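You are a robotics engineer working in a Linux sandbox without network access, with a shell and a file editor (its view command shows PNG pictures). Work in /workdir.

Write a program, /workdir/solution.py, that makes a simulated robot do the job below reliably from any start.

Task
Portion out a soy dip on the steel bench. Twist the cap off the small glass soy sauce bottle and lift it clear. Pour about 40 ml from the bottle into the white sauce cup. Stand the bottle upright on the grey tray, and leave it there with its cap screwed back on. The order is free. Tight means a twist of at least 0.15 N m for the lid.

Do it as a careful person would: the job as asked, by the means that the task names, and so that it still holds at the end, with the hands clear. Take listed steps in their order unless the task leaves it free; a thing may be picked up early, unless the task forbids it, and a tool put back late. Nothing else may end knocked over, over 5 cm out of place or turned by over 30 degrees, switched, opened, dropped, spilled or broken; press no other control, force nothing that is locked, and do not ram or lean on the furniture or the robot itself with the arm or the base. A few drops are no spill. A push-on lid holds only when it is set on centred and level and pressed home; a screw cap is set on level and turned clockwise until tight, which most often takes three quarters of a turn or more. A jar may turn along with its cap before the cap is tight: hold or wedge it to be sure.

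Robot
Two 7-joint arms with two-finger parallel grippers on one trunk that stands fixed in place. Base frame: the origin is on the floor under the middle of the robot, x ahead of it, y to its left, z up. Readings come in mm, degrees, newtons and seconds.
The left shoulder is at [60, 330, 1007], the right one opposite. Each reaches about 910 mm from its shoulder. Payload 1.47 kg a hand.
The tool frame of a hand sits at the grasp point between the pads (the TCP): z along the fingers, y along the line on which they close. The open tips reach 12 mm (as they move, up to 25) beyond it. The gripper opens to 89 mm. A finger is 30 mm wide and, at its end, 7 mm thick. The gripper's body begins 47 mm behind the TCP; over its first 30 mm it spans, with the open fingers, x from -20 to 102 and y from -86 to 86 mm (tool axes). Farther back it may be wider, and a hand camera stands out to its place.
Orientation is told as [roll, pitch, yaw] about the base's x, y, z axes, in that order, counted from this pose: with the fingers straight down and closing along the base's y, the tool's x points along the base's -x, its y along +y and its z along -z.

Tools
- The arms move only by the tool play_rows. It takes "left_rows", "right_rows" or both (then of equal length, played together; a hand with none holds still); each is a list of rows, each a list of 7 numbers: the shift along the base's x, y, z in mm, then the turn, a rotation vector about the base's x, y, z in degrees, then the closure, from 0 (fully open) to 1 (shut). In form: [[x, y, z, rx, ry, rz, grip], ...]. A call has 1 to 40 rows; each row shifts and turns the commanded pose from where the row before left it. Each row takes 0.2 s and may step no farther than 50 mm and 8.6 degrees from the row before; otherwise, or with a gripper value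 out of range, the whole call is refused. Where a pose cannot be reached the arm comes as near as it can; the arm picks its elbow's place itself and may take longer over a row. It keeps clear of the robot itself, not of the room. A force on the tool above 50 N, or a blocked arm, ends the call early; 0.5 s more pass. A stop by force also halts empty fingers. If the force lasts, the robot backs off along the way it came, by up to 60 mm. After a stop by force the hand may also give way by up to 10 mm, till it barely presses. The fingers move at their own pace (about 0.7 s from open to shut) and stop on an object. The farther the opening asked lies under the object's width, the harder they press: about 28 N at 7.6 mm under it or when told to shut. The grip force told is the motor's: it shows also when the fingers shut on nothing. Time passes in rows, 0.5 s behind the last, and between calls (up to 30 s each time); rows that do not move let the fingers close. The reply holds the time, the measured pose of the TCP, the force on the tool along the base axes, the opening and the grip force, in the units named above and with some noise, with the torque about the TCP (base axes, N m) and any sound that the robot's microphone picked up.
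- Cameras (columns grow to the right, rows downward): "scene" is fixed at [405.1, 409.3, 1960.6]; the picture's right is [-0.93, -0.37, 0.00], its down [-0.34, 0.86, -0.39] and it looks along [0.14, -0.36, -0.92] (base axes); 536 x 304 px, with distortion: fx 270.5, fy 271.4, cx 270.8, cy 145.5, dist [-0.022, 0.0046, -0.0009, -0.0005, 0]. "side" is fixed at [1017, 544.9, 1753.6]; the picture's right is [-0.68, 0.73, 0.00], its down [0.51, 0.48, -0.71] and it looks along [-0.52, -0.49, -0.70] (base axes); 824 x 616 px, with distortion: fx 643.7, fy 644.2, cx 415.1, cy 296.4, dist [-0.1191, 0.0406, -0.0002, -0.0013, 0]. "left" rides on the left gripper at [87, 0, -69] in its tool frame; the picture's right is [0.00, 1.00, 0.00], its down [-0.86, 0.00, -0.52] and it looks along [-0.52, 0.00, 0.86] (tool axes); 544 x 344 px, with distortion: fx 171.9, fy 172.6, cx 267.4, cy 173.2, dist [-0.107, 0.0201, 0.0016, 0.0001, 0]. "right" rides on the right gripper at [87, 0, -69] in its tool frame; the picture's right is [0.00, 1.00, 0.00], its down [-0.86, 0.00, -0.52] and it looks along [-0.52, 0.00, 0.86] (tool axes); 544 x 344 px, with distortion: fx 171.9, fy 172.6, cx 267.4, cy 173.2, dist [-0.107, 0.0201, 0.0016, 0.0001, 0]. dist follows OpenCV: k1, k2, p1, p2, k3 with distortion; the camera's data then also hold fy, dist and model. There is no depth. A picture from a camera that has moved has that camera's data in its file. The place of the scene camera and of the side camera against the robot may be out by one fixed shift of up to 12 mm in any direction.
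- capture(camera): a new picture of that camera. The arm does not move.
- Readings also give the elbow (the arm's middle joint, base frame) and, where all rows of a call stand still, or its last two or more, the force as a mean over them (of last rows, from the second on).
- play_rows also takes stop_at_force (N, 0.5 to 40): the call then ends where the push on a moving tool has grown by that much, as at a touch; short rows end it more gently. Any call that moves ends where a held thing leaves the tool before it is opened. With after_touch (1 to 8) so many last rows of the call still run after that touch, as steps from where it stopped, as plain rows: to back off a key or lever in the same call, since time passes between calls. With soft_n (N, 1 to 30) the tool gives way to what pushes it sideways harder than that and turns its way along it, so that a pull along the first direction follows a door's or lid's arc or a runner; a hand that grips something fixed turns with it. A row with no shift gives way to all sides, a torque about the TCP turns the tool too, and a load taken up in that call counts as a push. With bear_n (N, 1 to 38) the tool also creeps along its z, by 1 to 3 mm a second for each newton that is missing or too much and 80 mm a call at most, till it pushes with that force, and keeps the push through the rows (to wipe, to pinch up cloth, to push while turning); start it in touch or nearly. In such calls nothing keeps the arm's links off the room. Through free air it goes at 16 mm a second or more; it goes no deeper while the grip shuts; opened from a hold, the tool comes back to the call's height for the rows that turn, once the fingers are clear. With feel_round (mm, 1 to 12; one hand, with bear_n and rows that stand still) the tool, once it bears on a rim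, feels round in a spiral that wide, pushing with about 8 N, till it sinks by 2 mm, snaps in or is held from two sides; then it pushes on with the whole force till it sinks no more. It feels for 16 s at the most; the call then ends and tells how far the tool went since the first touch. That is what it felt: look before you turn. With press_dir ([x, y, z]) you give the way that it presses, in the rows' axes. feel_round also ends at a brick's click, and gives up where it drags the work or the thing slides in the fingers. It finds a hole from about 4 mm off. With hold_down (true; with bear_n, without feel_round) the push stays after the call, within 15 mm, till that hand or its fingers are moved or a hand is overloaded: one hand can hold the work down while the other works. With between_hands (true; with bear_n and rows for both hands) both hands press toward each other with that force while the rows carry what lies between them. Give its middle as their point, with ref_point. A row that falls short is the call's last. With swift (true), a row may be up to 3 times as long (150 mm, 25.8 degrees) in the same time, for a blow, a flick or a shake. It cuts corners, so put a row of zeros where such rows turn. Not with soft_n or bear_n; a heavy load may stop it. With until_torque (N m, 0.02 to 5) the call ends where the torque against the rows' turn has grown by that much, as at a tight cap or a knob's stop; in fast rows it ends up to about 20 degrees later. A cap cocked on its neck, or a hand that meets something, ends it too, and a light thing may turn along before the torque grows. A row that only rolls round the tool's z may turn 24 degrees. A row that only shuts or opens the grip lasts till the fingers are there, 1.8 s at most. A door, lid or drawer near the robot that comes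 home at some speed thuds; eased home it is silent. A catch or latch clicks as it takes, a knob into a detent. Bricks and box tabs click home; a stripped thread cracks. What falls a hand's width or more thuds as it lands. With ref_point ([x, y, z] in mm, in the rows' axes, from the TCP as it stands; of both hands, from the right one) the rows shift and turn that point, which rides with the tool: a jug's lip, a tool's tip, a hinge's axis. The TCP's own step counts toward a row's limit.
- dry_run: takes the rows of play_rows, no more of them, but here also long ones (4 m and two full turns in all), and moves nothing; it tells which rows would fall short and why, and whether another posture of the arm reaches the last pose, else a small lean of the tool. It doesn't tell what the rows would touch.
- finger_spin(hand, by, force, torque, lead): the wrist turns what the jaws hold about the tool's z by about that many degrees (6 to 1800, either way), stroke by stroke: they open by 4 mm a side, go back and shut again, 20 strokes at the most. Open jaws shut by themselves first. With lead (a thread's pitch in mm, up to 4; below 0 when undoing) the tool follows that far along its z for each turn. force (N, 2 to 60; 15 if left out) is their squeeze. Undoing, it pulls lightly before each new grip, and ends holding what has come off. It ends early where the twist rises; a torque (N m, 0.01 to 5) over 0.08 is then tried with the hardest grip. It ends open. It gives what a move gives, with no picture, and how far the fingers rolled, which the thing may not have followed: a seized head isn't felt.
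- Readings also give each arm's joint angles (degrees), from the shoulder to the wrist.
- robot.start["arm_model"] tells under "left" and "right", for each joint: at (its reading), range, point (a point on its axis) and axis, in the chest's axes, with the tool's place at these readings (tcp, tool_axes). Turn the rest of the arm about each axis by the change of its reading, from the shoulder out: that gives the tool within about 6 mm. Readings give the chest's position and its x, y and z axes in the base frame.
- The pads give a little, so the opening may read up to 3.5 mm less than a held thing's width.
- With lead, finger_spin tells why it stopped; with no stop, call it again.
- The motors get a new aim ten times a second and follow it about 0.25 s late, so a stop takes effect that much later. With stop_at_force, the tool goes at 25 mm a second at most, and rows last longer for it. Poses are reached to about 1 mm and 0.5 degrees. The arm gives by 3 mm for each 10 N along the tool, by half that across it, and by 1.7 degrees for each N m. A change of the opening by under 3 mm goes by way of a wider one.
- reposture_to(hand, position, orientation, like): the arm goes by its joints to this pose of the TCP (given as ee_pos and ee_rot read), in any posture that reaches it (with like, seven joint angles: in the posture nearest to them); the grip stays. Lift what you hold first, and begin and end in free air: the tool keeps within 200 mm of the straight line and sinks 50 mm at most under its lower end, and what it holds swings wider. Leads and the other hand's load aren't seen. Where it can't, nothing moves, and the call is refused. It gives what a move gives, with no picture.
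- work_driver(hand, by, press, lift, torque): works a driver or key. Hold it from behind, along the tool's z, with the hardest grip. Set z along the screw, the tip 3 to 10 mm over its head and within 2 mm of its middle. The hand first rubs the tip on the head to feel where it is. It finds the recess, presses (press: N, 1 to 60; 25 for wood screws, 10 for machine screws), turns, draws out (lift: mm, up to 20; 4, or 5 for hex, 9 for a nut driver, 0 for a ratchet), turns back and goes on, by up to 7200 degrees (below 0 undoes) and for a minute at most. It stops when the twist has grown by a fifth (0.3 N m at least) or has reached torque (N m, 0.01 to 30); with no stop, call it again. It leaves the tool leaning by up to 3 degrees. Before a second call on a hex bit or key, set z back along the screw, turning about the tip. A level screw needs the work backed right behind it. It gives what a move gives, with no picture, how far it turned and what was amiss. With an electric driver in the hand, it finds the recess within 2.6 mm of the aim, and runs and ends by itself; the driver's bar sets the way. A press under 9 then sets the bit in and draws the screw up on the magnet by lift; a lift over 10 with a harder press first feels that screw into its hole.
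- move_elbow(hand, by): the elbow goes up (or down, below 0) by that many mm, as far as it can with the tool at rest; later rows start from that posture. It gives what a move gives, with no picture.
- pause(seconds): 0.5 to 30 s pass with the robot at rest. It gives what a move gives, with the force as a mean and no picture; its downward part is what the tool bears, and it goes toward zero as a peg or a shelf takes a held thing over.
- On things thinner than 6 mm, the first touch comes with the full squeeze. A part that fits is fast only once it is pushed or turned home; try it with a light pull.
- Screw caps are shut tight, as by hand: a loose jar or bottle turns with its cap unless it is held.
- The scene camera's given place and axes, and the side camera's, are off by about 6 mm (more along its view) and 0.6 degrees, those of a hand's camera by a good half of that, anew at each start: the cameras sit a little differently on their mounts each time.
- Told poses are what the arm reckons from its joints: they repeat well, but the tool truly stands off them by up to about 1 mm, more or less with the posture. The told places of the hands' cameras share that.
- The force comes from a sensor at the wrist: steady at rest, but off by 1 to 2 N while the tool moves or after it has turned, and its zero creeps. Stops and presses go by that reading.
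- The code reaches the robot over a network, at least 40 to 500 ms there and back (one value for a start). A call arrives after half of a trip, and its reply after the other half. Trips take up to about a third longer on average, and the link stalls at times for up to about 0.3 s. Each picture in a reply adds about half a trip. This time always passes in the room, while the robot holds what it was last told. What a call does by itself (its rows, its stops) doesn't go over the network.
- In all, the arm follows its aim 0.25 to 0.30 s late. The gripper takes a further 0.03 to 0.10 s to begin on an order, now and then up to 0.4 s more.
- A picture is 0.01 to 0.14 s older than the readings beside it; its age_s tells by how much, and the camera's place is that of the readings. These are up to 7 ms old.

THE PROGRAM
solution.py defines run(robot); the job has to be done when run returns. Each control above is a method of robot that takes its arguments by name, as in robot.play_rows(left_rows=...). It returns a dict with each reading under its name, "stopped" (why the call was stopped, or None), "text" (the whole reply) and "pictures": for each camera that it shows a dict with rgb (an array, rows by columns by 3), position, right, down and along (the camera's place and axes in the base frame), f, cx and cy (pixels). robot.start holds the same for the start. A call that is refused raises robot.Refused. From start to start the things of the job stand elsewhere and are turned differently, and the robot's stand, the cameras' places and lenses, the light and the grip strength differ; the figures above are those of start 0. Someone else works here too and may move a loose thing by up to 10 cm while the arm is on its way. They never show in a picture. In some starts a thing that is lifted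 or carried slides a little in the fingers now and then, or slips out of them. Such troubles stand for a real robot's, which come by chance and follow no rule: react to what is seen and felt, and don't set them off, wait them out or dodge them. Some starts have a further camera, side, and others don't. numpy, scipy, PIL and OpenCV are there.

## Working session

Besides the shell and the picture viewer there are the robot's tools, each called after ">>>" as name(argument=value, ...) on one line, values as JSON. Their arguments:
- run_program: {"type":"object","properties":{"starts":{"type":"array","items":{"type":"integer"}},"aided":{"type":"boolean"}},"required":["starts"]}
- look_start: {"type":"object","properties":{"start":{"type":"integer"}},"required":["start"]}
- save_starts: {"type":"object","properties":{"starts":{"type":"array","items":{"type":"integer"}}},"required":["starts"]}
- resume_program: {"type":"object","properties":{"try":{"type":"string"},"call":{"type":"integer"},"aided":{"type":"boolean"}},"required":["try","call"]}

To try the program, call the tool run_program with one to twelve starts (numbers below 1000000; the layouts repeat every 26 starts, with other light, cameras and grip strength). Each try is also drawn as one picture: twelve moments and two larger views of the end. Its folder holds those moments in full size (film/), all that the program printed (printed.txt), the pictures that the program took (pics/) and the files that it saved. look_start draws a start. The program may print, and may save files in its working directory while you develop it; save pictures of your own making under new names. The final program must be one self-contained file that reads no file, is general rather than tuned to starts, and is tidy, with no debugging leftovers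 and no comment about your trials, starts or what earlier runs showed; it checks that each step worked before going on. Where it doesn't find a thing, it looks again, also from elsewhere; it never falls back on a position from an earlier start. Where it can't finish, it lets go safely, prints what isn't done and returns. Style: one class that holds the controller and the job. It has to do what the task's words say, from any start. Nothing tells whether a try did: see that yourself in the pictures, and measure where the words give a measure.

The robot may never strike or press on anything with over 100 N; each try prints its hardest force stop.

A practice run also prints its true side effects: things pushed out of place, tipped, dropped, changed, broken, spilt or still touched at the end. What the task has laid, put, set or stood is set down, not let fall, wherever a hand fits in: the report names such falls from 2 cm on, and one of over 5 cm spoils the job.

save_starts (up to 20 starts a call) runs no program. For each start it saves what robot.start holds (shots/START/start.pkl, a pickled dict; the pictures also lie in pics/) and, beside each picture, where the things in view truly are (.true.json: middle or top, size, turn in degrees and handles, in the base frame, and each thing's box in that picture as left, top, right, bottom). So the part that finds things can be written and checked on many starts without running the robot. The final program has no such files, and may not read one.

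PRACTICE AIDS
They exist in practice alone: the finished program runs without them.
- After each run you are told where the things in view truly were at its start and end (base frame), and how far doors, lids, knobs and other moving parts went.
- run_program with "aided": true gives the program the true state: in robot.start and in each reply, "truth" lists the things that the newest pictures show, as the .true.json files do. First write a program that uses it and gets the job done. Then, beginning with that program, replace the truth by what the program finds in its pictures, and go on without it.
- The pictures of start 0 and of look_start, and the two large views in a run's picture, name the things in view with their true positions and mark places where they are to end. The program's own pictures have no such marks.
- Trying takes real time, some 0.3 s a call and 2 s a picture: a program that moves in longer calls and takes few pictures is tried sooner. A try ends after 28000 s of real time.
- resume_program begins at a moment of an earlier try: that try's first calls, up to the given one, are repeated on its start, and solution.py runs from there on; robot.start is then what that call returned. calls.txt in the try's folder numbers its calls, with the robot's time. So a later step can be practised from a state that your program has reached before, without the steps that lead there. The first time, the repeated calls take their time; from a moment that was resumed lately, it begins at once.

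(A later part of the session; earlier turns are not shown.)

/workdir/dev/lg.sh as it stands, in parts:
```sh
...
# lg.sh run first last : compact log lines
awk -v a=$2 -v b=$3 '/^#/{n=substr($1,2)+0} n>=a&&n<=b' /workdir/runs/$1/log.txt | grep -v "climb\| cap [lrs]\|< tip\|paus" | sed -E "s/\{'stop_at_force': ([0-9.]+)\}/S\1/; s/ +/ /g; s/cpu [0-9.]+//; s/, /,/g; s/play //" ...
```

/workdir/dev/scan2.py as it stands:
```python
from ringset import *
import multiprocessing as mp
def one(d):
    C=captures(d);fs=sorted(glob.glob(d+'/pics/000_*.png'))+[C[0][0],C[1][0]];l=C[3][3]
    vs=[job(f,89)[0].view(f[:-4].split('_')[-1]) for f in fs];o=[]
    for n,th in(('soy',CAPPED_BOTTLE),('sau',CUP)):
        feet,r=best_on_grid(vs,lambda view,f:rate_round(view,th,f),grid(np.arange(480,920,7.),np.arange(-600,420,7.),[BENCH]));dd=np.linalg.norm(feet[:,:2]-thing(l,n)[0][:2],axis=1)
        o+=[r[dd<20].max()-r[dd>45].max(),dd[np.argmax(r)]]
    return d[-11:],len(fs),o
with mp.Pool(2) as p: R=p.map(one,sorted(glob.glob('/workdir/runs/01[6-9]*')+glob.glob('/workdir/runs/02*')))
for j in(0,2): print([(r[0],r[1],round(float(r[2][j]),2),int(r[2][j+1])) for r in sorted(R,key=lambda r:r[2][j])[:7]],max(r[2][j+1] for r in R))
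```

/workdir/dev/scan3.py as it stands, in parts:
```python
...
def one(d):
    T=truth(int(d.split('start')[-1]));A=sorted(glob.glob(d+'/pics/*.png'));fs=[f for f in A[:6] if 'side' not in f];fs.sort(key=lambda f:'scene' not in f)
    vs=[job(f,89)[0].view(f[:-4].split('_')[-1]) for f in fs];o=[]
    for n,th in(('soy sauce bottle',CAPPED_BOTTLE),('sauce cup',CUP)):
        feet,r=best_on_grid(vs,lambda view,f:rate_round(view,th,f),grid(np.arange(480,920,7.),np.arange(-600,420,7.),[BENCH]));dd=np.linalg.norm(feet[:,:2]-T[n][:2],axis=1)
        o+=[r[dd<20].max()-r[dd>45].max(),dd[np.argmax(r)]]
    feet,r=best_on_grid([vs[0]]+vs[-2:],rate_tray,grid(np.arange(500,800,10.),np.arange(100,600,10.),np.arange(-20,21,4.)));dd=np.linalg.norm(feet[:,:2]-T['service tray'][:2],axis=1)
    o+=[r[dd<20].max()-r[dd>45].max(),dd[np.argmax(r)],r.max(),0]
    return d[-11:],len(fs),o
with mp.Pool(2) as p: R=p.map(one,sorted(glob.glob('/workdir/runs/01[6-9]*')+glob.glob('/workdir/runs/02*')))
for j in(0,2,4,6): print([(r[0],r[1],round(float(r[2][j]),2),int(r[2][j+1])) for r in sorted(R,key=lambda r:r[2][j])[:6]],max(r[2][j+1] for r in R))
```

```bash
cd /workdir && python3 dev/capstat.py runs/022* | cut -c1-200; grep -c "cap side" runs/022*/log.txt | tr '\n' ' '; grep "< search" runs/022*/log.txt; sed -i 's/best_on_grid/rate_grid/g' dev/scan3.py dev/scan2.py dev/cup1.py; sed -e "s/A\[:6\]/A[:7]/; s/\[vs\[0\]\]+vs\[-2:\]/[vs[0]]+vs[-3:-1]/; s#sorted(glob.glob('/workdir/runs/01\[6-9\]\*')+glob.glob('/workdir/runs/02\*'))#[os.path.abspath(d) for d in sys.argv[1:]]#" dev/scan3.py > dev/scan4.py; python3 dev/scan4.py runs/022*; grep -h "out of reach\|blocked\|thud\|crack" runs/02[02]*/log.txt runs/019*/log.txt | sed -E 's/.*\[.(right|left|sound|heard)/\1/' | cut -c1-140 | sort | uniq -c | head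; cp dev/prog.py solution.py; cp dev/prog.py dev/prog_v4.py; sed -n 1,75p solution.py
```

```text
022_start16 grip[1,1,16] Tz0.01 bturn0 inhand[1,0,16] t0 off[-1,0] feel0 Tz0.01,-0.01,0.00,0.00,0.00,0.22,0.25,0.27,0.28,0.37 bturn-1 turned271 dz86
022_start27 grip[0,0,17] Tz-0.01 bturn0 inhand[-1,1,17] t0 off[1,0] feel1 Tz0.01,0.00,0.00,-0.01,-0.02,0.00,0.01,0.21,0.24,0.26,0.25,0.52 bturn-1 turned272 dz86
022_start32 grip[1,1,17] Tz0.00 bturn0 inhand[2,-1,17] t0 off[-1,2] feel1 Tz0.01,0.00,-0.01,-0.01,-0.01,-0.01,-0.01,0.22,0.24,0.26,0.26,0.52 bturn-1 turned271 dz86
022_start38 grip[2,0,17] Tz0.00 bturn0 inhand[1,0,18] t0 off[-1,1] feel2 Tz-0.02,0.01,0.00,0.00,0.00,0.01,0.00,0.00,-0.01,0.00,0.00,0.00,0.24,0.27,0.27,0.40 bturn0 turned273 dz86
022_start42 grip[0,1,17] Tz0.00 bturn-1 inhand[0,0,17] t0 off[-1,1] feel1 Tz0.01,0.01,0.00,0.01,0.00,0.01,0.01,0.23,0.26,0.26,0.26,0.63 bturn-1 turned273 dz86
022_start47 grip[0,1,17] Tz0.01 bturn0 inhand[-1,2,16] t0 off[0,-1] feel0 Tz0.00,0.00,0.01,0.02,0.00,0.23,0.26,0.24,0.25,0.49 bturn-2 turned271 dz86
runs/022_start16/log.txt:0 runs/022_start27/log.txt:0 runs/022_start32/log.txt:0 runs/022_start38/log.txt:0 runs/022_start42/log.txt:0 runs/022_start47/log.txt:0 runs/022_start32/log.txt:  < search [ 690. -285.  940.] cpu 0.3 
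runs/022_start38/log.txt:  < search [ 662. -341.  940.] cpu 0.3 
runs/022_start47/log.txt:  < search [ 648. -453.  940.] cpu 0.3 
[('022_start38', 6, 2.86, 1), ('022_start16', 6, 3.02, 2), ('022_start42', 6, 3.16, 2), ('022_start47', 6, 3.25, 1), ('022_start27', 6, 3.57, 2), ('022_start32', 6, 3.58, 1)] 2.23606797749979
[('022_start42', 6, 0.44, 1), ('022_start16', 6, 0.92, 1), ('022_start27', 6, 1.12, 4), ('022_start47', 6, 1.33, 1), ('022_start38', 6, 2.36, 5), ('022_start32', 6, 3.32, 3)] 5.0
[('022_start27', 6, 0.6, 7), ('022_start47', 6, 0.77, 4), ('022_start38', 6, 1.06, 3), ('022_start16', 6, 1.1, 4), ('022_start42', 6, 1.15, 4), ('022_start32', 6, 1.22, 4)] 7.0710678118654755
[('022_start27', 6, 1.92, 0), ('022_start47', 6, 2.09, 0), ('022_start16', 6, 2.37, 0), ('022_start42', 6, 2.43, 0), ('022_start38', 6, 2.49, 0), ('022_start32', 6, 2.5, 0)] 0
"""Portion out a soy dip: uncap the bottle, pour 40 ml into the cup, recap it on the tray.

The right hand holds the bottle from the side and pours by weight; the left hand works
the cap from above. Things are found by matching their outlines in the pictures.
Lengths are in mm, angles in degrees, forces in N and torques in N m.
"""
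import itertools
from types import SimpleNamespace

import cv2
import numpy as np
from scipy.ndimage import maximum_filter
from scipy.spatial.transform import Rotation

UP = np.array([0.0, 0.0, 1.0])
FINGERS_DOWN = np.diag([-1.0, 1.0, -1.0])
SHOULDERS = {"left": np.array([60.0, 330.0]), "right": np.array([60.0, -330.0])}
CAMERA_AT = np.array([86.8, 0.0, -68.4])
CAMERA_AXES = np.array([[0.0, 1.0, 0.0], [-0.856, 0.0, -0.517], [-0.517, 0.0, 0.856]])
OPEN_FINGER = np.array([[-14, 44.45, -21], [-14, 44.45, 11.6], [14, 44.45, 11.6],
                        [14, 52.5, 13.6], [16, 53, -24]])
OPEN, ROUND_BOTTLE, ROUND_CAP, SHUT = 0.0, 0.35, 0.52, 1.0

BENCH = 940.0
TRAY_FLOOR = BENCH + 4.0
TRAY_HALF = np.array([135.0, 190.0])
BODY_RADIUS, RING_HEIGHT, MOUTH_HEIGHT, CAP_HEIGHT = 23.0, 163.0, 183.0, 186.0
CARRY_HEIGHT = 70.0
PAD_DEPTH = 4.0
HOVER = 42.0
THREAD_PITCH = 3.7

PORTION_ML, LEEWAY_ML = 40.0, 8.0
AFTER_FLOW_ML = 1.5
NEWTONS_PER_ML = 0.0103
ML_PER_DEGREE = 9.5

GLARE = np.log(235.0)

# A round thing is a tint (how its surroundings differ from it in log colour) and the parts
# of its outline: (kind, radius, height or range of heights, number of points).
DARK = np.array([2.0, 3.0, 2.0])
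PALE = np.array([7.0, -22.0, 13.0])
CAP = (DARK, [("side", 13.6, 165, 184, 4), ("far", 13.3, 186, 6), ("near", 13.3, 163, 6)])
RING = [("side", 13.0, 163.8, 166, 5), ("near", 13.3, 163, 12)]
CAPPED_NECK = (DARK, RING + [("side", 13.5, 169, 180, 5)])
OPEN_NECK = (DARK, RING + [("brow", 13.3, 166.7, 12)])
BODY = [("side", 22.0, 8, 92, 8), ("near", 22.0, 3, 4)]
CAPPED_BOTTLE = (DARK, CAP[1] + BODY + [("far", 19.0, 101, 4)])
OPEN_BOTTLE = (DARK, BODY + [("near", 13.3, 163, 6), ("side", 13.0, 164, 180, 3)])
CUP = (PALE, [("far", 41.0, 47.5, 14), ("near", 41.0, 46.5, 14), ("side", 40.5, 38, 46, 1)])


def rotation(axis, angle):
    return Rotation.from_rotvec(np.radians(angle) * np.asarray(axis, float)).as_matrix()


def heading(yaw):
    return rotation(UP, yaw)[:, 0]


def from_side(yaw, pitch):
    """Tool axes with the fingers along yaw, pitched down, and the camera on top."""
    return rotation(UP, yaw + 180) @ rotation([0, 1, 0], 90 - pitch) @ FINGERS_DOWN


def from_above(yaw):
    return rotation(UP, yaw) @ FINGERS_DOWN


def bearing(place):
    """Direction and distance of a place from the right shoulder."""
    x, y = place[:2] - SHOULDERS["right"]
    return np.degrees(np.arctan2(y, x)), np.hypot(x, y)
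```

```bash
cd /workdir && awk '/< steady_bottle/{c++} c>=2' runs/022_start38/log.txt | grep -v " cap [lrs]" | sed -E 's/q \[[^]]*\]//; s/sau\[[^]]*\][^ ]*//; s/ +/ /g; s/, /,/g; s/cpu [0-9.]+//' | cut -c1-330 | sed -n 4,17p
```

```text
 climb [-0.3 0.5] 0.94
#137 140.6 l play 2 [610.4,289.1,1168.6] F [0.2,0.3,0.1] Tz 0.0 w 27.2 44.4 27.5 soy[610,288,1035]y-159t0 lid[609,289,1151]y167t0 
#138 143.1 l play 20 {'stop_at_force': 3} [611.2,289.4,1153.4] F [-0.2,-0.1,1.0] Tz 0.01 w 27.2 44.4 27.8 soy[610,288,1035]y-159t0 lid[610,290,1136]y167t0 ['STOP 10 (left hand): FORCE']
#139 145.3 l play 8 {'bear_n': 6} [610.7,289.5,1153.3] F [0.37,-0.25,5.5] Tz 0.01 w 27.2 44.4 28.2 soy[610,288,1035]y-159t0 lid[610,290,1136]y167t0 
#140 162.0 l play 8 {'bear_n': 6,'feel_round': 5} [608.1,283.8,1153.2] F [-0.23,-0.08,6.18] Tz -0.02 w 27.2 44.0 27.8 soy[609,288,1036]y-158t0 lid[607,284,1136]y167t0 ['the left tool went since the first touch: [-2.4,-5.5,0.0]']
#141 162.8 l play 1 [608.0,283.5,1169.2] F [-0.7,0.1,-0.2] Tz 0.01 w 27.2 44.0 27.9 soy[610,287,1036]y-159t0 lid[607,284,1152]y167t0 
#142 163.6 l play 1 [607.0,290.4,1165.3] F [0.2,0.2,0.4] Tz 0.0 w 27.2 44.0 28.1 soy[610,288,1036]y-159t0 lid[606,290,1148]y167t1 
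#143 165.5 l play 20 {'stop_at_force': 3} [606.9,290.9,1153.4] F [0.1,0.1,-0.2] Tz 0.0 w 27.2 44.0 28.1 soy[610,288,1036]y-158t0 lid[606,291,1136]y167t1 ['STOP 7 (left hand): FORCE']
#144 167.7 l play 8 {'bear_n': 6} [607.0,290.9,1153.2] F [-0.54,-0.32,5.27] Tz 0.0 w 27.2 44.0 27.9 soy[610,288,1036]y-158t0 lid[606,291,1136]y167t0 
#145 179.7 l play 8 {'bear_n': 6,'feel_round': 5} [610.6,287.6,1141.7] F [-0.15,0.34,5.52] Tz 0.01 w 27.2 44.0 28.0 soy[610,288,1036]y-158t0 lid[609,288,1125]y167t0 ['the left tool went since the first touch: [3.6,-3.5,-11.5]','STOP 8 (left hand): it sank and bears again,or is held from two sides']
 < set_cap_on None  
#146 180.6 l play 1 [610.6,287.6,1141.7] F [-0.12,0.25,0.09] Tz 0.0 w 42.3 44.0 0.0 soy[610,288,1035]y-158t0 lid[610,288,1125]y167t0 
#147 181.8 l play 3 [610.1,288.6,1181.9] F [-0.1,0.2,0.1] Tz 0.0 w 42.3 44.0 0.0 soy[609,288,1035]y-158t0 lid[609,288,1125]y167t0 
#148 183.2 l play 4 [609.9,288.5,1181.6] F [-0.8,1.4,0.8] Tz -0.01 w 42.3 44.0 0.0 soy[609,288,1036]y-158t0 lid[609,288,1125]y167t0 
```

```bash
cd /workdir && cmp solution.py dev/prog.py && wc -l solution.py && cat solution.py | sed -n 1,430p
```

```text
843 solution.py
"""Portion out a soy dip: uncap the bottle, pour 40 ml into the cup, recap it on the tray.

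The right hand holds the bottle from the side and pours by weight; the left hand works
the cap from above. Things are found by matching their outlines in the pictures.
Lengths are in mm, angles in degrees, forces in N and torques in N m.
"""
import itertools
from types import SimpleNamespace

import cv2
import numpy as np
from scipy.ndimage import maximum_filter
from scipy.spatial.transform import Rotation

UP = np.array([0.0, 0.0, 1.0])
FINGERS_DOWN = np.diag([-1.0, 1.0, -1.0])
SHOULDERS = {"left": np.array([60.0, 330.0]), "right": np.array([60.0, -330.0])}
CAMERA_AT = np.array([86.8, 0.0, -68.4])
CAMERA_AXES = np.array([[0.0, 1.0, 0.0], [-0.856, 0.0, -0.517], [-0.517, 0.0, 0.856]])
OPEN_FINGER = np.array([[-14, 44.45, -21], [-14, 44.45, 11.6], [14, 44.45, 11.6],
                        [14, 52.5, 13.6], [16, 53, -24]])
OPEN, ROUND_BOTTLE, ROUND_CAP, SHUT = 0.0, 0.35, 0.52, 1.0

BENCH = 940.0
TRAY_FLOOR = BENCH + 4.0
TRAY_HALF = np.array([135.0, 190.0])
BODY_RADIUS, RING_HEIGHT, MOUTH_HEIGHT, CAP_HEIGHT = 23.0, 163.0, 183.0, 186.0
CARRY_HEIGHT = 70.0
PAD_DEPTH = 4.0
HOVER = 42.0
THREAD_PITCH = 3.7

PORTION_ML, LEEWAY_ML = 40.0, 8.0
AFTER_FLOW_ML = 1.5
NEWTONS_PER_ML = 0.0103
ML_PER_DEGREE = 9.5

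GLARE = np.log(235.0)

# A round thing is a tint (how its surroundings differ from it in log colour) and the parts
# of its outline: (kind, radius, height or range of heights, number of points).
DARK = np.array([2.0, 3.0, 2.0])
PALE = np.array([7.0, -22.0, 13.0])
CAP = (DARK, [("side", 13.6, 165, 184, 4), ("far", 13.3, 186, 6), ("near", 13.3, 163, 6)])
RING = [("side", 13.0, 163.8, 166, 5), ("near", 13.3, 163, 12)]
CAPPED_NECK = (DARK, RING + [("side", 13.5, 169, 180, 5)])
OPEN_NECK = (DARK, RING + [("brow", 13.3, 166.7, 12)])
BODY = [("side", 22.0, 8, 92, 8), ("near", 22.0, 3, 4)]
CAPPED_BOTTLE = (DARK, CAP[1] + BODY + [("far", 19.0, 101, 4)])
OPEN_BOTTLE = (DARK, BODY + [("near", 13.3, 163, 6), ("side", 13.0, 164, 180, 3)])
CUP = (PALE, [("far", 41.0, 47.5, 14), ("near", 41.0, 46.5, 14), ("side", 40.5, 38, 46, 1)])


def rotation(axis, angle):
    return Rotation.from_rotvec(np.radians(angle) * np.asarray(axis, float)).as_matrix()


def heading(yaw):
    return rotation(UP, yaw)[:, 0]


def from_side(yaw, pitch):
    """Tool axes with the fingers along yaw, pitched down, and the camera on top."""
    return rotation(UP, yaw + 180) @ rotation([0, 1, 0], 90 - pitch) @ FINGERS_DOWN


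def from_above(yaw):
    return rotation(UP, yaw) @ FINGERS_DOWN


def bearing(place):
    """Direction and distance of a place from the right shoulder."""
    x, y = place[:2] - SHOULDERS["right"]
    return np.degrees(np.arctan2(y, x)), np.hypot(x, y)


def lookout(number):
    """One of the poses from which the right camera overlooks the middle, right or left of the bench."""
    direction, distance = ((18, 484), (-9, 484), (27, 600))[number % 3]
    return np.r_[SHOULDERS["right"], BENCH + 300] + distance * heading(direction), from_side(direction + 27, 50)


def grid(*ranges):
    return np.stack(np.meshgrid(*ranges, indexing="ij"), -1)


def climb(rate, start, span, steps=5, rounds=4):
    """Best parameters near start and their rating, on ever finer grids."""
    best, span = np.array(start, float), np.array(span, float)
    for _ in range(rounds):
        guesses = best + grid(*[np.linspace(-s, s, steps if s else 1) for s in span]).reshape(-1, len(best))
        ratings = rate(guesses)
        best, span, steps = guesses[np.argmax(ratings)], span * 2.2 / (steps - 1), 5
    return best, float(ratings.max())


def polyline(corners, gap):
    """Points and tangents along straight lines through the corners."""
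    points, tangents = [], []
    for a, b in zip(corners, corners[1:]):
        length = np.linalg.norm(b - a)
        count = max(1, round(length / gap))
        points += [a + (b - a) * (i + 0.5) / count for i in range(count)]
        tangents += [(b - a) / length] * count
    return np.array(points), np.array(tangents)


def make_view(picture):
    """A picture prepared for matching, with its camera."""
    image = cv2.GaussianBlur(np.log(np.asarray(picture["rgb"], np.float32) + 20.0), (0, 0), 0.8)
    gx, gy = cv2.Scharr(image, -1, 1, 0) / 32, cv2.Scharr(image, -1, 0, 1) / 32
    sharp = np.stack([gx * gx, gx * gy, gy * gy], -1).mean(2)
    loose = sharp / (sharp[..., :1] + sharp[..., 2:] + 0.02 ** 2)
    return SimpleNamespace(
        position=np.array(picture["position"], float),
        axes=np.array([picture[key] for key in ("right", "down", "along")], float),
        focal=np.array([picture["f"], picture.get("fy", picture["f"])]),
        centre=np.array([picture["cx"], picture["cy"]]),
        dist=np.array(picture.get("dist", np.zeros(5)), float),
        image=image, sharp=sharp, loose=cv2.GaussianBlur(loose, (0, 0), 1.2),
        clear=np.pad(np.ones(np.subtract(image.shape[:2], 4), np.float32), 2), hand=None)


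def reframed(view, origin, axes):
    """The same view, told in a frame with this origin and these axes (columns)."""
    return SimpleNamespace(**{**vars(view), "position": (view.position - origin) @ axes,
                              "axes": view.axes @ axes})


def project(view, points):
    local = np.float32(points - view.position) @ np.float32(view.axes.T)
    depth = np.maximum(local[..., 2], 1.0)
    x, y = local[..., 0] / depth, local[..., 1] / depth
    k1, k2, p1, p2, k3 = np.float32(view.dist)
    r2 = np.minimum(x * x + y * y, 9.0)
    gain = 1 + r2 * (k1 + r2 * (k2 + r2 * k3))
    bent = np.stack([x * gain + 2 * p1 * x * y + p2 * (r2 + 2 * x * x),
                     y * gain + p1 * (r2 + 2 * y * y) + 2 * p2 * x * y], -1)
    return bent * np.float32(view.focal) + np.float32(view.centre)


def sample(image, pixels):
    flat = pixels.reshape(-1, 2)
    values = cv2.remap(image, np.resize(flat, (len(flat) // 1024 + 1, 1024, 2)), None, cv2.INTER_LINEAR)
    return values.reshape((-1,) + image.shape[2:])[:len(flat)].reshape(pixels.shape[:-1] + image.shape[2:])


def hide_gripper(view, width):
    """Mark what the hand's own gripper covers; the view is told in the tool frame."""
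    half, tip = width / 2, np.interp(width, [0, 45, 89], [25, 22, 12])
    blocks = [list(itertools.product((-20, 31), (-36, 36), (-47, -62)))]
    for side in (-1, 1):
        finger = list(itertools.product((-15, 15), (side * half, side * (half + 9)), (tip, tip - 50)))
        knuckle = list(itertools.product((-15, 15), (side * 30, side * (half + 48)), (tip - 78,)))
        blocks += [finger, finger[1::2] + knuckle]
    for block in blocks:
        cv2.fillConvexPoly(view.clear, cv2.convexHull(np.int32(project(view, np.array(block)))), 0)


def rate_edges(view, points, tangents, sharp):
    """How clearly an edge runs through each point along its tangent."""
    pixels = project(view, points)
    run = project(view, points + 0.5 * tangents) - pixels
    tx, ty = run[..., 0], run[..., 1]
    xx, xy, yy = np.moveaxis(sample(view.sharp if sharp else view.loose, pixels), -1, 0)
    along = (xx * tx * tx + 2 * xy * tx * ty + yy * ty * ty) / (tx * tx + ty * ty + 1e-12)
    rating = xx + yy - 2 * along
    return 3 * rating / (xx + yy + 0.012 ** 2) ** 0.75 if sharp else rating


def rate_outline(view, points, tangents, outward, tint, sharp):
    """Mean rating of outlines (by the row): their edges and the step in colour across them.

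    Against glare any thing looks dark, whatever its tint.
    """
    outer, inner = project(view, points + outward), project(view, points - outward)
    around, within = sample(view.image, outer), sample(view.image, inner)
    step = ((around - within) * np.where(around[..., 1:2] > GLARE, DARK, tint)).sum(-1)
    seen = sample(view.clear, outer) * sample(view.clear, inner)
    return ((rate_edges(view, points, tangents, sharp) + 0.5 * np.tanh(step)) * seen).mean(-1)


def silhouette(parts, feet, eye):
    """Outlines of upright round things as seen from eye: points, tangents, outward ways."""
    to_eye = eye - feet
    facing = np.arctan2(to_eye[:, 1:2], to_eye[:, :1])
    distance = np.hypot(to_eye[:, 1:2], to_eye[:, :1]) + 1e-6
    pieces = []
    for kind, radius, *heights, count in parts:
        grazing = np.arccos(np.minimum(radius / distance, 0.5))
        if kind == "side":
            angle = facing + grazing * np.repeat([-1, 1], count)
            height = np.tile(np.linspace(*heights, count), 2)
        else:
            fan = np.linspace(-1, 1, 2 * count + 1)[1::2]
            angle = facing + (np.pi + fan * (np.pi - grazing) if kind == "far" else fan * grazing)
            height = np.full(count, heights[0])
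        cos, sin, zero = np.cos(angle), np.sin(angle), np.zeros_like(angle)
        radial = np.stack([cos, sin, zero], -1)
        tangent = np.stack([zero, zero, zero + 1] if kind == "side" else [-sin, cos, zero], -1)
        outward = radial + UP * {"side": 0, "far": 0.7, "brow": 0.7, "near": -0.7}[kind]
        pieces.append((feet[:, None] + radius * radial + height[:, None] * UP, tangent, outward))
    return [np.concatenate(piece, 1) for piece in zip(*pieces)]


def rate_round(view, thing, feet, sharp=False):
    """How well the round thing fits the view when it stands at each of the feet."""
    tint, parts = thing
    points, tangents, outward = silhouette(parts, feet, view.position)
    gap = np.clip(np.linalg.norm(points[:, :1] - view.position, axis=-1, keepdims=True) / 60, 1.5, 4.0)
    return rate_outline(view, points, tangents, gap * outward, tint, sharp)


def rate_tray(view, poses):
    """How well the tray's rim fits the view at each pose (x, y, yaw)."""
    x, y = TRAY_HALF
    half = np.array([[-x, 25 - y, 0], [-x, y - 25, 0], [25 - x, y, 0], [x - 25, y, 0]])
    points, tangents = polyline(np.concatenate([half, -half, half[:1]]), 30)
    turns = Rotation.from_rotvec(-poses[:, 2:] * UP, degrees=True).as_matrix()
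    points = points @ turns + (poses * [1, 1, 0] + (BENCH + 18) * UP)[:, None]
    return rate_outline(view, points, tangents @ turns, 7 * np.cross(UP, tangents) @ turns, DARK, False)


def rate_grid(views, rate, guesses):
    """The guesses and how well each suits all views; the fixed cameras are given some slack."""
    total = 0
    for view in views:
        ratings = rate(view, guesses.reshape(-1, 3)).reshape(guesses.shape[:-1])
        total = total + (ratings if view.hand else 0.7 * maximum_filter(ratings, (5, 5, 1)))
    return guesses.reshape(-1, 3), total.ravel()


class SoyDip:
    """The controller and the job."""

    def __init__(self, robot):
        self.robot = robot
        self.now = robot.start
        self.aim = {hand: self.pose(hand) for hand in SHOULDERS}
        self.closure = {hand: OPEN for hand in SHOULDERS}
        self.mounts = {hand: self.measure_mount(robot.start["pictures"][hand]) for hand in SHOULDERS}
        self.first_views = {name: self.view(name, shot) for name, shot in robot.start["pictures"].items()}
        self.bottle = self.cup = self.tray = self.spot = None
        self.grip_ahead = self.grip_height = self.grip_pitch = None
        self.cap_seat = self.cap_axes = self.neck_view = self.bottle_then = None
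        self.uncapped = self.portioned = self.recapped = False
        self.full_weight = None
        self.tilt = self.poured = self.screwed = 0.0

    # Moving and feeling

    def pose(self, hand):
        turn = Rotation.from_euler("xyz", self.now[hand + "_ee_rot"], degrees=True)
        return np.array(self.now[hand + "_ee_pos"], float), turn.as_matrix() @ FINGERS_DOWN

    def play(self, hand, steps, **options):
        """Play steps (shift and turn) and keep track of the aim; tell whether a stop ended them."""
        for first in range(0, len(steps), 40):
            part = np.array(steps[first:first + 40], float)
            rows = [step + [self.closure[hand]] for step in part.tolist()]
            self.now = self.robot.play_rows(**{hand + "_rows": rows}, **options)
            place, axes = self.aim[hand]
            for step in part:
                place, axes = place + step[:3], rotation(step[3:], 1) @ axes
            astray = np.linalg.norm(place - self.pose(hand)[0])
            adrift = self.now["stopped"] or astray > 5 or "bear_n" in options
            self.aim[hand] = self.pose(hand) if adrift else (place, axes)
            if self.now["stopped"] and options:
                return True
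            if self.now["stopped"] or (astray > 15 and not options):
                raise RuntimeError(f"the {hand} hand did not get there ({self.now['stopped']})")
        return False

    def plan(self, hand, poses, step, turn):
        """Steps that lead through the poses (place, axes) in straight lines."""
        steps = []
        for (start, before), (end, after) in zip((self.aim[hand],) + poses, poses):
            way = np.r_[end - start, Rotation.from_matrix(after @ before.T).as_rotvec(degrees=True)]
            count = int(max(np.linalg.norm(way[:3]) / step, np.linalg.norm(way[3:]) / turn)) + 1
            steps += [way / count] * count
        return steps

    def move(self, hand, *poses, step=40.0, turn=8.0):
        self.play(hand, self.plan(hand, poses, step, turn))

    def shift(self, hand, by, step=40.0):
        place, axes = self.aim[hand]
        self.move(hand, (place + by, axes), step=step)

    def probe(self, hand, stages, force):
        """Go up or down in stages (distance, length of a step); tell whether something resisted."""
        steps = []
        for distance, step in stages:
            count = int(abs(distance) / step) + 1
            steps += [[0, 0, distance / count, 0, 0, 0]] * count
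        return self.play(hand, steps, stop_at_force=force)

    def twist(self, angle, step, pitch=0.0, **options):
        """Roll the left hand anticlockwise, rising with a thread of this pitch."""
        count = int(abs(angle) / step) + 1
        axis = -self.aim["left"][1][:, 2]
        return self.play("left", [np.r_[axis * pitch / 360, axis] * angle / count] * count, **options)

    def wrist_room(self, way):
        """How far the left wrist can still roll anticlockwise (way 1) or clockwise (way -1)."""
        return way * 163 - self.now["left_joint angles"][6]

    def grip(self, hand, closure):
        self.closure[hand] = closure
        self.play(hand, [np.zeros(6)])

    def reposture(self, hand, place, axes, like):
        """Go to a pose in a posture like the given one, or else in the posture that the arm is in."""
        place = np.array(place, float)
        angles = Rotation.from_matrix(axes @ FINGERS_DOWN).as_euler("xyz", degrees=True)
        try:
            self.now = self.robot.reposture_to(hand=hand, position=place.tolist(), orientation=angles.tolist(),
                                               like=[float(angle) for angle in like])
            self.aim[hand] = self.pose(hand) if self.now["stopped"] else (place, axes)
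        except self.robot.Refused:
            self.move(hand, (place, axes))

    def weight(self, readings):
        """What the right hand bears: the mean of short readings, each with a fresh zero."""
        forces = []
        for _ in range(readings):
            self.play("right", [np.zeros(6)], stop_at_force=20)
            forces.append(self.now.get("right_mean force", self.now["right_ft_force"])[2])
        return -np.mean(forces)

    def holds_bottle(self):
        return self.closure["right"] == SHUT and 39 < self.now["right_width"] < 50

    def holds_cap(self):
        return self.closure["left"] == SHUT and 23 < self.now["left_width"] < 31

    @staticmethod
    def require(condition, trouble):
        if not condition:
            raise RuntimeError(trouble)

    # Seeing

    @staticmethod
    def measure_mount(picture):
        """Where a hand camera truly sits in its tool frame, by the outline of the open fingers."""
        view = make_view(picture)
        view.position, view.axes = np.zeros(3), CAMERA_AXES
        fingers = [polyline(OPEN_FINGER * [1, side, 1], 2) for side in (-1, 1)]
        points, tangents = map(np.concatenate, zip(*fingers))
        place = CAMERA_AT
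        for sharp, span, steps in ((False, [13, 11, 13], 15), (True, [2.5, 1, 2], 9)):
            place, _ = climb(lambda at: rate_edges(view, points - at[:, None], tangents, sharp).mean(1),
                             place, span, steps)
        return place

    def view(self, camera, picture=None):
        """A new picture (or the given one, taken where the hands now are), ready for matching."""
        view = make_view(picture or self.robot.capture(camera=camera)["pictures"][camera])
        if camera in SHOULDERS:
            tool = view.axes.T @ CAMERA_AXES
            origin = view.position - tool @ CAMERA_AT
            view.position, view.hand = origin + tool @ self.mounts[camera], (origin, tool)
            hide_gripper(reframed(view, origin, tool), self.now[camera + "_width"])
        return view

    def scan(self, views, thing, tried=()):
        """The most likely place of a round thing on the whole bench.

        Of the places tried in vain, the first is favoured with its surroundings, where the thing
        may have been moved; one that was tried twice is ruled out.
        """
        guesses = grid(np.arange(480, 920, 7.0), np.arange(-600, 420, 7.0), [BENCH])
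        places, ratings = rate_grid(views, lambda view, feet: rate_round(view, thing, feet), guesses)
        if tried:
            distances = np.linalg.norm(places[:, None] - tried, axis=-1)
            ratings += 0.4 * (distances[:, 0] < 130)
            ratings[np.sum(distances < 30, axis=1) > 1] = -np.inf
        return places[np.argmax(ratings)]

    def sight(self, thing, near, enough):
        """Where the right camera sees a round thing, or None; far from near it must rate higher."""
        view = self.view("right")

        def rate(feet):
            doubt = np.interp(np.linalg.norm(feet - near, axis=1), [15, 60], [0, 0.2])
            return rate_round(view, thing, feet) - doubt

        step = np.linalg.norm(view.position - near - 100 * UP) / 70
        steps = np.arange(-130, 130 + step, step)
        guesses = near + grid(steps, steps, [0]).reshape(-1, 3)
        place, rating = climb(rate, guesses[np.argmax(rate(guesses))], [step, step, 0], rounds=2)
        if rating < enough:
            return None
        return climb(lambda feet: rate_round(view, thing, feet, True), place, [2, 2, 0])[0]

    def search(self, thing, tried):
        """Look over the bench from elsewhere for a thing that was not at the places tried."""
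        place, axes = lookout(len(tried) - 1)
        self.shift("right", max(place[2] - self.aim["right"][0][2], 0) * UP, step=30)
        self.move("right", (place, axes), step=30)
        return self.scan([self.view(camera) for camera in self.robot.start["pictures"]], thing, tried)

    def find_tray(self, views):
        """Find the tray anew unless the views show it where it was; if in doubt, look from higher up."""
        if self.tray is not None:
            _, rating = climb(lambda at: sum(rate_tray(view, at) for view in views), self.tray, [10, 10, 2])
            if rating > 0.4 * len(views):
                return
        guesses = grid(np.arange(500, 800, 10.0), np.arange(100, 600, 10.0), np.arange(-20, 21, 4.0))
        poses, ratings = rate_grid(views, rate_tray, guesses)
        if ratings.max() < 0.4 * len(views):
            self.shift("left", [-60, 0, 60])
            views = [self.view("left"), self.view("scene")]
            poses, ratings = rate_grid(views, rate_tray, guesses)
        self.require(ratings.max() > 0.2 * len(views), "the tray is not to be seen")
        self.tray = poses[np.argmax(ratings)]
        self.spot = self.choose_spot()

    def choose_spot(self):
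        """The place on the tray nearest its middle that both hands reach."""
        x, y = TRAY_HALF - 50
        offsets = grid(np.linspace(-x, x, 35), np.linspace(-y, y, 57), [0]).reshape(-1, 3)
        spots = np.r_[self.tray[:2], TRAY_FLOOR] + offsets @ rotation(UP, self.tray[2]).T
        strain = sum(np.maximum(np.linalg.norm(spots[:, :2] - SHOULDERS[hand], axis=1) - reach, 0)
                     for hand, reach in (("left", 552), ("right", 840)))
        return spots[np.argmin(strain / 20 + np.sum((offsets[:, :2] / [x, y]) ** 2, axis=1))]

    def see_hold(self):
        """Note how the bottle sits in the hand, by the dark ring on its neck; tell where its foot is."""
```

```bash
cd /workdir && cat solution.py | sed -n 431,900p
```

```text
        view = self.view("right")
        place, axes = view.hand
        pad, frame = place + PAD_DEPTH * axes[:, 2], axes @ from_side(0, self.grip_pitch).T
        feet = grid(np.arange(-29, 27, 1.5), [-0.8, 0, 0.8], np.arange(-112, -66, 0.4)).reshape(-1, 3)
        neck = OPEN_NECK if self.uncapped else CAPPED_NECK
        ratings = rate_round(reframed(view, pad, frame), neck, feet, True)
        best = np.argmax(ratings - 0.01 * np.abs(feet - [self.grip_ahead, 0, -self.grip_height]).sum(1))
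        self.require(ratings[best] > 0.55, "the bottle's neck is not to be seen")
        self.grip_ahead, self.grip_height = feet[best, 0], -feet[best, 2]
        return pad + frame @ feet[best]

    def see_seat(self, guess):
        """Where the left hand has to put the cap, by how the neck has shifted in its picture."""
        self.move("left", (guess + HOVER * UP, self.cap_axes), step=25)
        self.play("left", [np.zeros(6)])
        then, now = self.neck_view, self.view("left")
        patch = grid(np.arange(-15, 15.1, 1.0), np.arange(150, 185, 1.2)).reshape(-1, 2)
        points = self.cap_seat * [1, 1, 0] + patch[:, :1] * then.axes[0] + (TRAY_FLOOR + patch[:, 1:]) * UP
        ways = rotation(UP, self.spot_yaw()).T[:2]

        def pattern(view, at):
            shades = sample(view.image, project(view, at)).mean(-1)
            return (shades - shades.mean(-1, keepdims=True)) / (shades.std(-1, keepdims=True) + 1e-6)

        wanted = pattern(then, points)
        points = points + guess - self.cap_seat
        offset, likeness = climb(lambda by: (pattern(now, points + (by @ ways)[:, None]) * wanted).mean(1),
                                 [0, 0], [14, 1], 29, 3)
        return guess + offset @ ways if likeness > 0.5 else guess

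    # The bottle

    def carrying(self, foot, yaw, turn=np.eye(3)):
        """Pose of the right hand that puts the bottle's foot here, upright but for the turn."""
        axes = turn @ from_side(yaw, self.grip_pitch)
        pad = foot + turn @ (self.grip_height * UP - self.grip_ahead * heading(yaw))
        return pad - PAD_DEPTH * axes[:, 2], axes

    def carry(self, *poses, step=30.0, turn=7.0):
        """Take the bottle through the poses, checking the hold every few rows."""
        steps = self.plan("right", poses, step, turn)
        for part in np.array_split(steps, (len(steps) + 5) // 6):
            self.play("right", part)
            self.require(self.holds_bottle(), "the bottle slipped")

    def spot_yaw(self):
        return bearing(self.spot)[0] + 20

    def over_spot(self, height):
        return self.carrying(self.spot + height * UP, self.spot_yaw())

    def survey(self):
        """Bring the arms into their working postures and find the three things."""
        self.reposture("left", [450, 280, 1290], from_above(15), [8, 5, 0, 56, 0, 120, -157])
        self.reposture("right", *lookout(0), [18, -21, -7, 108, 22, 60, -40])
        views = [self.view("left"), self.view("right")]
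        self.find_tray([self.first_views["scene"]] + views)
        self.move("right", lookout(1))
        views += [self.view("right"), *self.first_views.values()]
        self.move("right", lookout(0))
        self.bottle, self.cup = self.scan(views, CAPPED_BOTTLE), self.scan(views, CUP)

    def approach_yaw(self):
        """The direction to take the bottle from that suits the arm."""
        direction, distance = bearing(self.bottle)
        return direction + np.interp(distance, [500, 800, 900], [52, 35, 18])

    def close_in(self, thing):
        """Bring the open hand up to the bottle by stages, looking at each; tell whether it got there."""
        stages = ((115, 235, 20), (115, 125, 15), (60, 103, 15))
        stage, yaw = 0, self.approach_yaw()
        for _ in range(10):
            back, height, pitch = stages[stage]
            self.move("right", (self.bottle - back * heading(yaw) + height * UP, from_side(yaw, pitch)))
            place = self.sight(thing, self.bottle, 0.3 if self.uncapped else 0.42)
            moved = place is None or np.linalg.norm(place - self.bottle) > (25 if stage else 50)
            if moved and stage:
                self.shift("right", (stages[0][1] - height) * UP - 20 * heading(yaw))
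            if place is None:
                return False
            self.bottle = place
            stage, yaw = (0, self.approach_yaw()) if moved else (stage + 1, yaw)
            if stage == len(stages):
                self.grip_ahead, self.grip_height, self.grip_pitch = 0.0, 85.0, pitch
                self.move("right", self.carrying(self.bottle, yaw), step=16)
                return True
        return False

    def take_bottle(self):
        thing = OPEN_BOTTLE if self.uncapped else CAPPED_BOTTLE
        tried = []
        while not self.close_in(thing):
            tried.append(self.bottle)
            self.require(len(tried) < 6, "the bottle is not to be found")
            self.bottle = self.search(thing, tried)
        self.grip("right", SHUT)
        self.require(self.holds_bottle(), "the fingers missed the bottle")

    def lift_bottle(self):
        place, axes = self.aim["right"]
        self.carry((place + CARRY_HEIGHT * UP, axes), step=20)
        self.see_hold()

    def straighten_bottle(self):
        """If the bottle has swung back in the fingers, carry it with the hand pitched down to match."""
        self.see_hold()
        swing = max(-5 - self.grip_ahead, 0)
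        self.grip_pitch += np.degrees(np.arctan2(swing, RING_HEIGHT - self.grip_height))
        self.grip_ahead += swing

    def stand_bottle(self):
        """Carry the bottle to the tray and lower it until the tray bears it."""
        self.carry(self.over_spot(CARRY_HEIGHT))
        self.find_tray([self.view("left")])
        self.straighten_bottle()
        self.carry(self.over_spot(CARRY_HEIGHT), self.over_spot(25), step=20)
        for _ in range(3):
            gap = self.see_hold()[2] - TRAY_FLOOR
            self.probe("right", [(min(5 - gap, 0), 4), (-13, 1.2)], 2.5)
            self.require(self.holds_bottle(), "the bottle slipped")
            if self.weight(1) < 1.0:
                self.bottle = self.spot
                return
        raise RuntimeError("the tray does not take the bottle's weight")

    def steady_bottle(self):
        """Let the bottle stand level and take a fresh hold that leaves room for the other hand."""
        self.grip("right", ROUND_BOTTLE)
        self.bottle = self.see_hold() * [1, 1, 0] + TRAY_FLOOR * UP
        self.grip_ahead, self.grip_height, self.grip_pitch = 0.0, 79.0, 5.0
        self.move("right", self.carrying(self.bottle, self.spot_yaw()), step=10, turn=4)
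        self.grip("right", SHUT)
        self.require(self.holds_bottle(), "the bottle did not stay standing")

    # The cap

    def take_cap(self, way):
        """Grip the cap, seen from two sides, with the wrist wound up to turn it that way.

        Tell how much higher it sits than a tight cap.
        """
        self.grip("left", ROUND_CAP)
        place, axes = self.aim["left"]
        above = self.bottle + (CAP_HEIGHT + 52) * UP
        self.move("left", (np.r_[place[:2], max(place[2], above[2])], axes), (above, axes))
        self.twist(self.wrist_room(-way) + way * 90, 23)
        views = [self.view("left")]
        self.twist(-way * 90, 23)
        views.append(self.view("left"))
        foot = self.bottle + 7 * UP
        for sharp, span, steps in ((False, [10, 10, 10], 15), (True, [1.5, 1.5, 1.5], 5)):
            foot, rating = climb(lambda at: sum(rate_round(view, CAP, at, sharp) for view in views),
                                 foot, span, steps)
        self.require(rating > 1.25, "the cap is not to be seen on the bottle")
        raised = max(foot[2] - TRAY_FLOOR, 0.0)
        self.cap_seat = np.r_[foot[:2], TRAY_FLOOR + CAP_HEIGHT + 8.5]
        axes = self.aim["left"][1]
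        self.move("left", (self.cap_seat + 36 * UP, axes), (self.cap_seat + raised * UP, axes), step=16)
        self.grip("left", SHUT)
        self.require(self.holds_cap(), "the fingers missed the cap")
        return raised

    def lift_cap(self):
        """Unscrew the gripped cap as far as the wrist goes and pull lightly; tell whether it came away."""
        self.twist(min(self.wrist_room(1), 20), 6, THREAD_PITCH)
        self.twist(self.wrist_room(1), 20, THREAD_PITCH, until_torque=0.3)
        if self.probe("left", [(5, 1.3), (15, 4)], 4):
            return False
        self.cap_axes = self.aim["left"][1]
        self.move("left", (self.cap_seat + HOVER * UP, self.cap_axes), step=8)
        self.play("left", [np.zeros(6)])
        self.neck_view, self.bottle_then = self.view("left"), self.bottle
        self.uncapped = self.holds_cap()
        return self.uncapped

    def uncap(self):
        """Take the cap off; after a miss it may lie loose on the neck, so a bare pull comes next."""
        for way in (1, -1, 1, -1, 1):
            self.take_cap(way)
            if self.lift_cap():
                self.clear_left()
                return
        raise RuntimeError("the cap does not come off")

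    def set_cap_on(self):
        """Lower the cap over the neck; on the rim, press on it and feel round until it sinks."""
        seat = self.see_seat(self.cap_seat + self.bottle - self.bottle_then)
        for slide in (0, 4, -4, 0):
            self.require(self.holds_cap(), "the cap slipped out")
            self.move("left", (seat + slide * self.cap_axes[:, 0] + 30 * UP, self.cap_axes), step=10)
            self.probe("left", [(-10, 3.5), (-26, 1.6)], 3)
            for feel in ({}, {"feel_round": 5}):
                if self.pose("left")[0][2] > seat[2] + 7:
                    self.play("left", [np.zeros(6)] * 8, bear_n=6, **feel)
            if self.pose("left")[0][2] < seat[2] + 10:
                self.uncapped = False
                return
            self.shift("left", 20 * UP)
        raise RuntimeError("the cap does not go over the neck")

    def screw_down(self):
        """One clockwise stroke; tell whether the cap resisted with a lasting twist."""
        if not self.twist(-225, 16, THREAD_PITCH, until_torque=0.2):
            if not self.twist(self.wrist_room(-1) + 20, 6, THREAD_PITCH, until_torque=0.18):
                return False
        torques = []
        while len(torques) < 8 and max(torques, default=0) < 0.33:
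            self.twist(-3, 6)
            torques.append(self.now["left_wrist_torque"][2])
        return self.holds_cap() and min(torques[-2:]) > 0.17

    def recap(self):
        """Screw the cap on; one that rests on the rim or binds early comes off for a new start."""
        for _ in range(5):
            if self.uncapped:
                self.set_cap_on()
                self.screwed = 0.0
            if self.take_cap(-1) < 8:
                tight = self.screw_down()
                self.screwed += self.wrist_room(1)
                self.recapped = tight and self.screwed > 180
                if self.recapped:
                    return
                if not tight:
                    continue
            self.lift_cap()
        raise RuntimeError("the cap does not get tight")

    # Pouring

    def pouring(self, tilt):
        """Pose of the right hand with the bottle tilted this far, its mouth over the cup."""
        yaw = bearing(self.cup)[0] + np.interp(tilt, [0, 35], [40, 60])
        turn = rotation(heading(yaw), tilt)
        sin, cos = np.sin(np.radians(tilt)), np.cos(np.radians(tilt))
        under_foot = np.interp(tilt, [35, 65], [CARRY_HEIGHT, 30])
        height = max(80.0, under_foot + MOUTH_HEIGHT * cos + BODY_RADIUS * sin)
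        mouth = self.cup + np.interp(tilt, [0, 75], [30, 8]) * heading(yaw + 90) + height * UP
        spin = rotation(UP, np.interp(tilt, [0, 60], [0, -25]))
        return self.carrying(mouth - MOUTH_HEIGHT * turn[:, 2], yaw, turn @ spin)

    def tip(self, tilt, turn=7.0):
        tilts = np.linspace(self.tilt, tilt, int(abs(tilt - self.tilt) / 12) + 2)[1:]
        self.tilt = tilt
        self.move("right", *[self.pouring(angle) for angle in tilts], step=25, turn=turn)
        self.require(self.holds_bottle(), "the bottle slipped")

    def aim_at_cup(self):
        """Bring the mouth over the cup, wherever that now is, and weigh the bottle short of pouring."""
        self.carry(self.pouring(0))
        tried = []
        for _ in range(8):
            self.tip(35)
            place = self.sight(CUP, self.cup, 0.72)
            if place is None:
                tried.append(self.cup)
                self.cup = self.search(CUP, tried)
                continue
            near, self.cup = np.linalg.norm(place - self.cup) < 25, place
            if near:
                self.see_hold()
                self.tip(35)
                self.tip(64)
                self.full_weight = self.full_weight or self.weight(12)
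                self.see_hold()
                place = self.sight(CUP, self.cup, 0.5)
                if place is not None and np.linalg.norm(place - self.cup) < 8:
                    return
        raise RuntimeError("the cup is not to be found")

    def gauge(self, readings):
        """Note how much has left the bottle, by its weight."""
        weight = self.weight(readings)
        self.require(self.holds_bottle(), "the bottle slipped")
        self.poured = (self.full_weight - weight) / NEWTONS_PER_ML

    def pour(self):
        """Tilt by ever smaller steps, weighing after each, until the portion is out."""
        self.aim_at_cup()
        self.full_weight = self.full_weight or self.weight(12)
        self.tip(72, 4)
        wanted, step = PORTION_ML - AFTER_FLOW_ML, 6.0
        while self.poured < wanted - 3:
            self.require(self.tilt < 105, "the bottle gives no more")
            self.tip(self.tilt + step, 1.6)
            self.gauge(3)
            if 10 < self.poured < wanted:
                self.gauge(6)
            step = np.clip(0.75 * (wanted - self.poured) / ML_PER_DEGREE, 0.25, 2.5)
        self.tip(self.tilt - 12, 5)
        self.tip(35)
        self.gauge(6)
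        self.portioned = self.poured > PORTION_ML - LEEWAY_ML
        self.require(self.portioned, "too little has come out")
        self.see_hold()
        self.tip(0)

    # The job

    def clear_left(self):
        """Take the left hand up and away; it lets go of the cap only if that is on the bottle."""
        place, axes = self.aim["left"]
        if self.cap_seat is None:
            return
        if not self.uncapped:
            self.grip("left", ROUND_CAP)
        self.shift("left", max(self.cap_seat[2] + HOVER - place[2], 0) * UP, step=20)
        self.move("left", (self.cap_seat + [-40, 120, 60], axes), step=30)

    def clear_right(self):
        """Set the bottle down if the hand still bears it, let go and back away."""
        if self.closure["right"] == SHUT and self.now["right_width"] > 15:
            self.put_down()
        self.tilt = 0.0
        self.grip("right", OPEN)
        place, axes = self.aim["right"]
        if place[2] < BENCH + 230:
            self.shift("right", -80 * axes[:, 2] * [1, 1, 0] + 25 * UP, step=25)
            self.shift("right", max(BENCH + 210 - place[2], 0) * UP)

    def put_down(self):
        """Stand the bottle, however it is held, on the nearest ground that is known to be free."""
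        if self.tilt > 64:
            self.move("right", self.pouring(64), step=25)
        if self.now["right_width"] < 39:
            self.grip_height = np.interp(self.now["right_width"], [24, 39], [150, 120])
        if self.weight(1) > 1.0:
            if self.tilt or not self.is_free(self.pose("right")[0]):
                rise = self.over_spot(CARRY_HEIGHT)[0][2] - self.aim["right"][0][2]
                self.shift("right", max(rise, 0) * UP, step=15)
                self.move("right", self.over_spot(CARRY_HEIGHT), self.over_spot(40), step=20)
            self.probe("right", [(BENCH + 65 - self.aim["right"][0][2], 1.6)], 1.5)
        place, axes = self.pose("right")
        pad = place + PAD_DEPTH * axes[:, 2]
        self.bottle = np.r_[pad[:2], TRAY_FLOOR if self.beyond_tray(pad) < 0 else BENCH]

    def put_cap_down(self):
        """Set a cap that could not be screwed on down on the tray, beside the bottle."""
        place = self.spot + [0, 120, 70]
        self.move("left", (place + 180 * UP, self.cap_axes), (place, self.cap_axes), step=25)
        self.probe("left", [(-55, 2.5)], 3)
        self.grip("left", ROUND_CAP)
        self.shift("left", 220 * UP, step=25)

    def beyond_tray(self, place):
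        """How far a place lies outside the tray's rim; negative inside it."""
        return max(np.abs((place[:2] - self.tray[:2]) @ rotation(UP, self.tray[2])[:2, :2]) - TRAY_HALF)

    def is_free(self, place):
        """Whether the bottle is known to have room to stand here."""
        return self.beyond_tray(place) < -40 or np.linalg.norm((place - self.bottle)[:2]) < 15

    def withdraw(self):
        """Let go of the bottle and see that it stands with its cap on."""
        self.clear_left()
        self.grip("right", OPEN)
        back = -self.aim["right"][1][:, 2]
        self.shift("right", 75 * back + 15 * UP, step=25)
        place = self.sight(CAPPED_BOTTLE, self.bottle, 0.4)
        self.require(place is not None and self.beyond_tray(place) < -BODY_RADIUS,
                     "the bottle is not standing on the tray")
        self.shift("right", 40 * back + 140 * UP)
        self.shift("left", [-60, 0, 60])

    def work(self):
        """Do what is left of the job."""
        if self.cup is None:
            self.survey()
        self.take_bottle()
        if np.linalg.norm(self.bottle - self.spot) > 15:
            self.lift_bottle()
            self.stand_bottle()
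        self.steady_bottle()
        if not self.portioned:
            if not self.uncapped:
                self.uncap()
            self.lift_bottle()
            self.pour()
            self.stand_bottle()
            self.steady_bottle()
        if not self.recapped:
            self.recap()
        self.withdraw()

    def succeeds(self, step):
        """Run a step; tell whether it went through, and print why if it did not."""
        try:
            step()
        except (RuntimeError, self.robot.Refused) as trouble:
            print(f"Trouble: {trouble}.")
            return False
        return True

    def run(self):
        """Do the job; after any trouble, let go safely and take it up again."""
        for _ in range(6):
            if self.succeeds(self.work):
                verdict = "Done" if self.poured < PORTION_ML + LEEWAY_ML else "The portion is too large"
                print(f"{verdict}: about {self.poured:.0f} ml poured; the bottle stands capped on the tray.")
                return
            hands_clear = all([self.succeeds(self.clear_left), self.succeeds(self.clear_right)])
            cap_lost = self.uncapped and not self.holds_cap()
            if not hands_clear or (cap_lost and self.portioned):
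                break
        if self.uncapped and self.holds_cap():
            self.succeeds(self.put_cap_down)
        steps = {"pouring the portion": self.portioned, "screwing the cap back on": self.recapped,
                 "leaving the capped bottle upright on the tray": False}
        print("Not done: " + ", ".join(step for step, done in steps.items() if not done) + ".")


def run(robot):
    SoyDip(robot).run()
```

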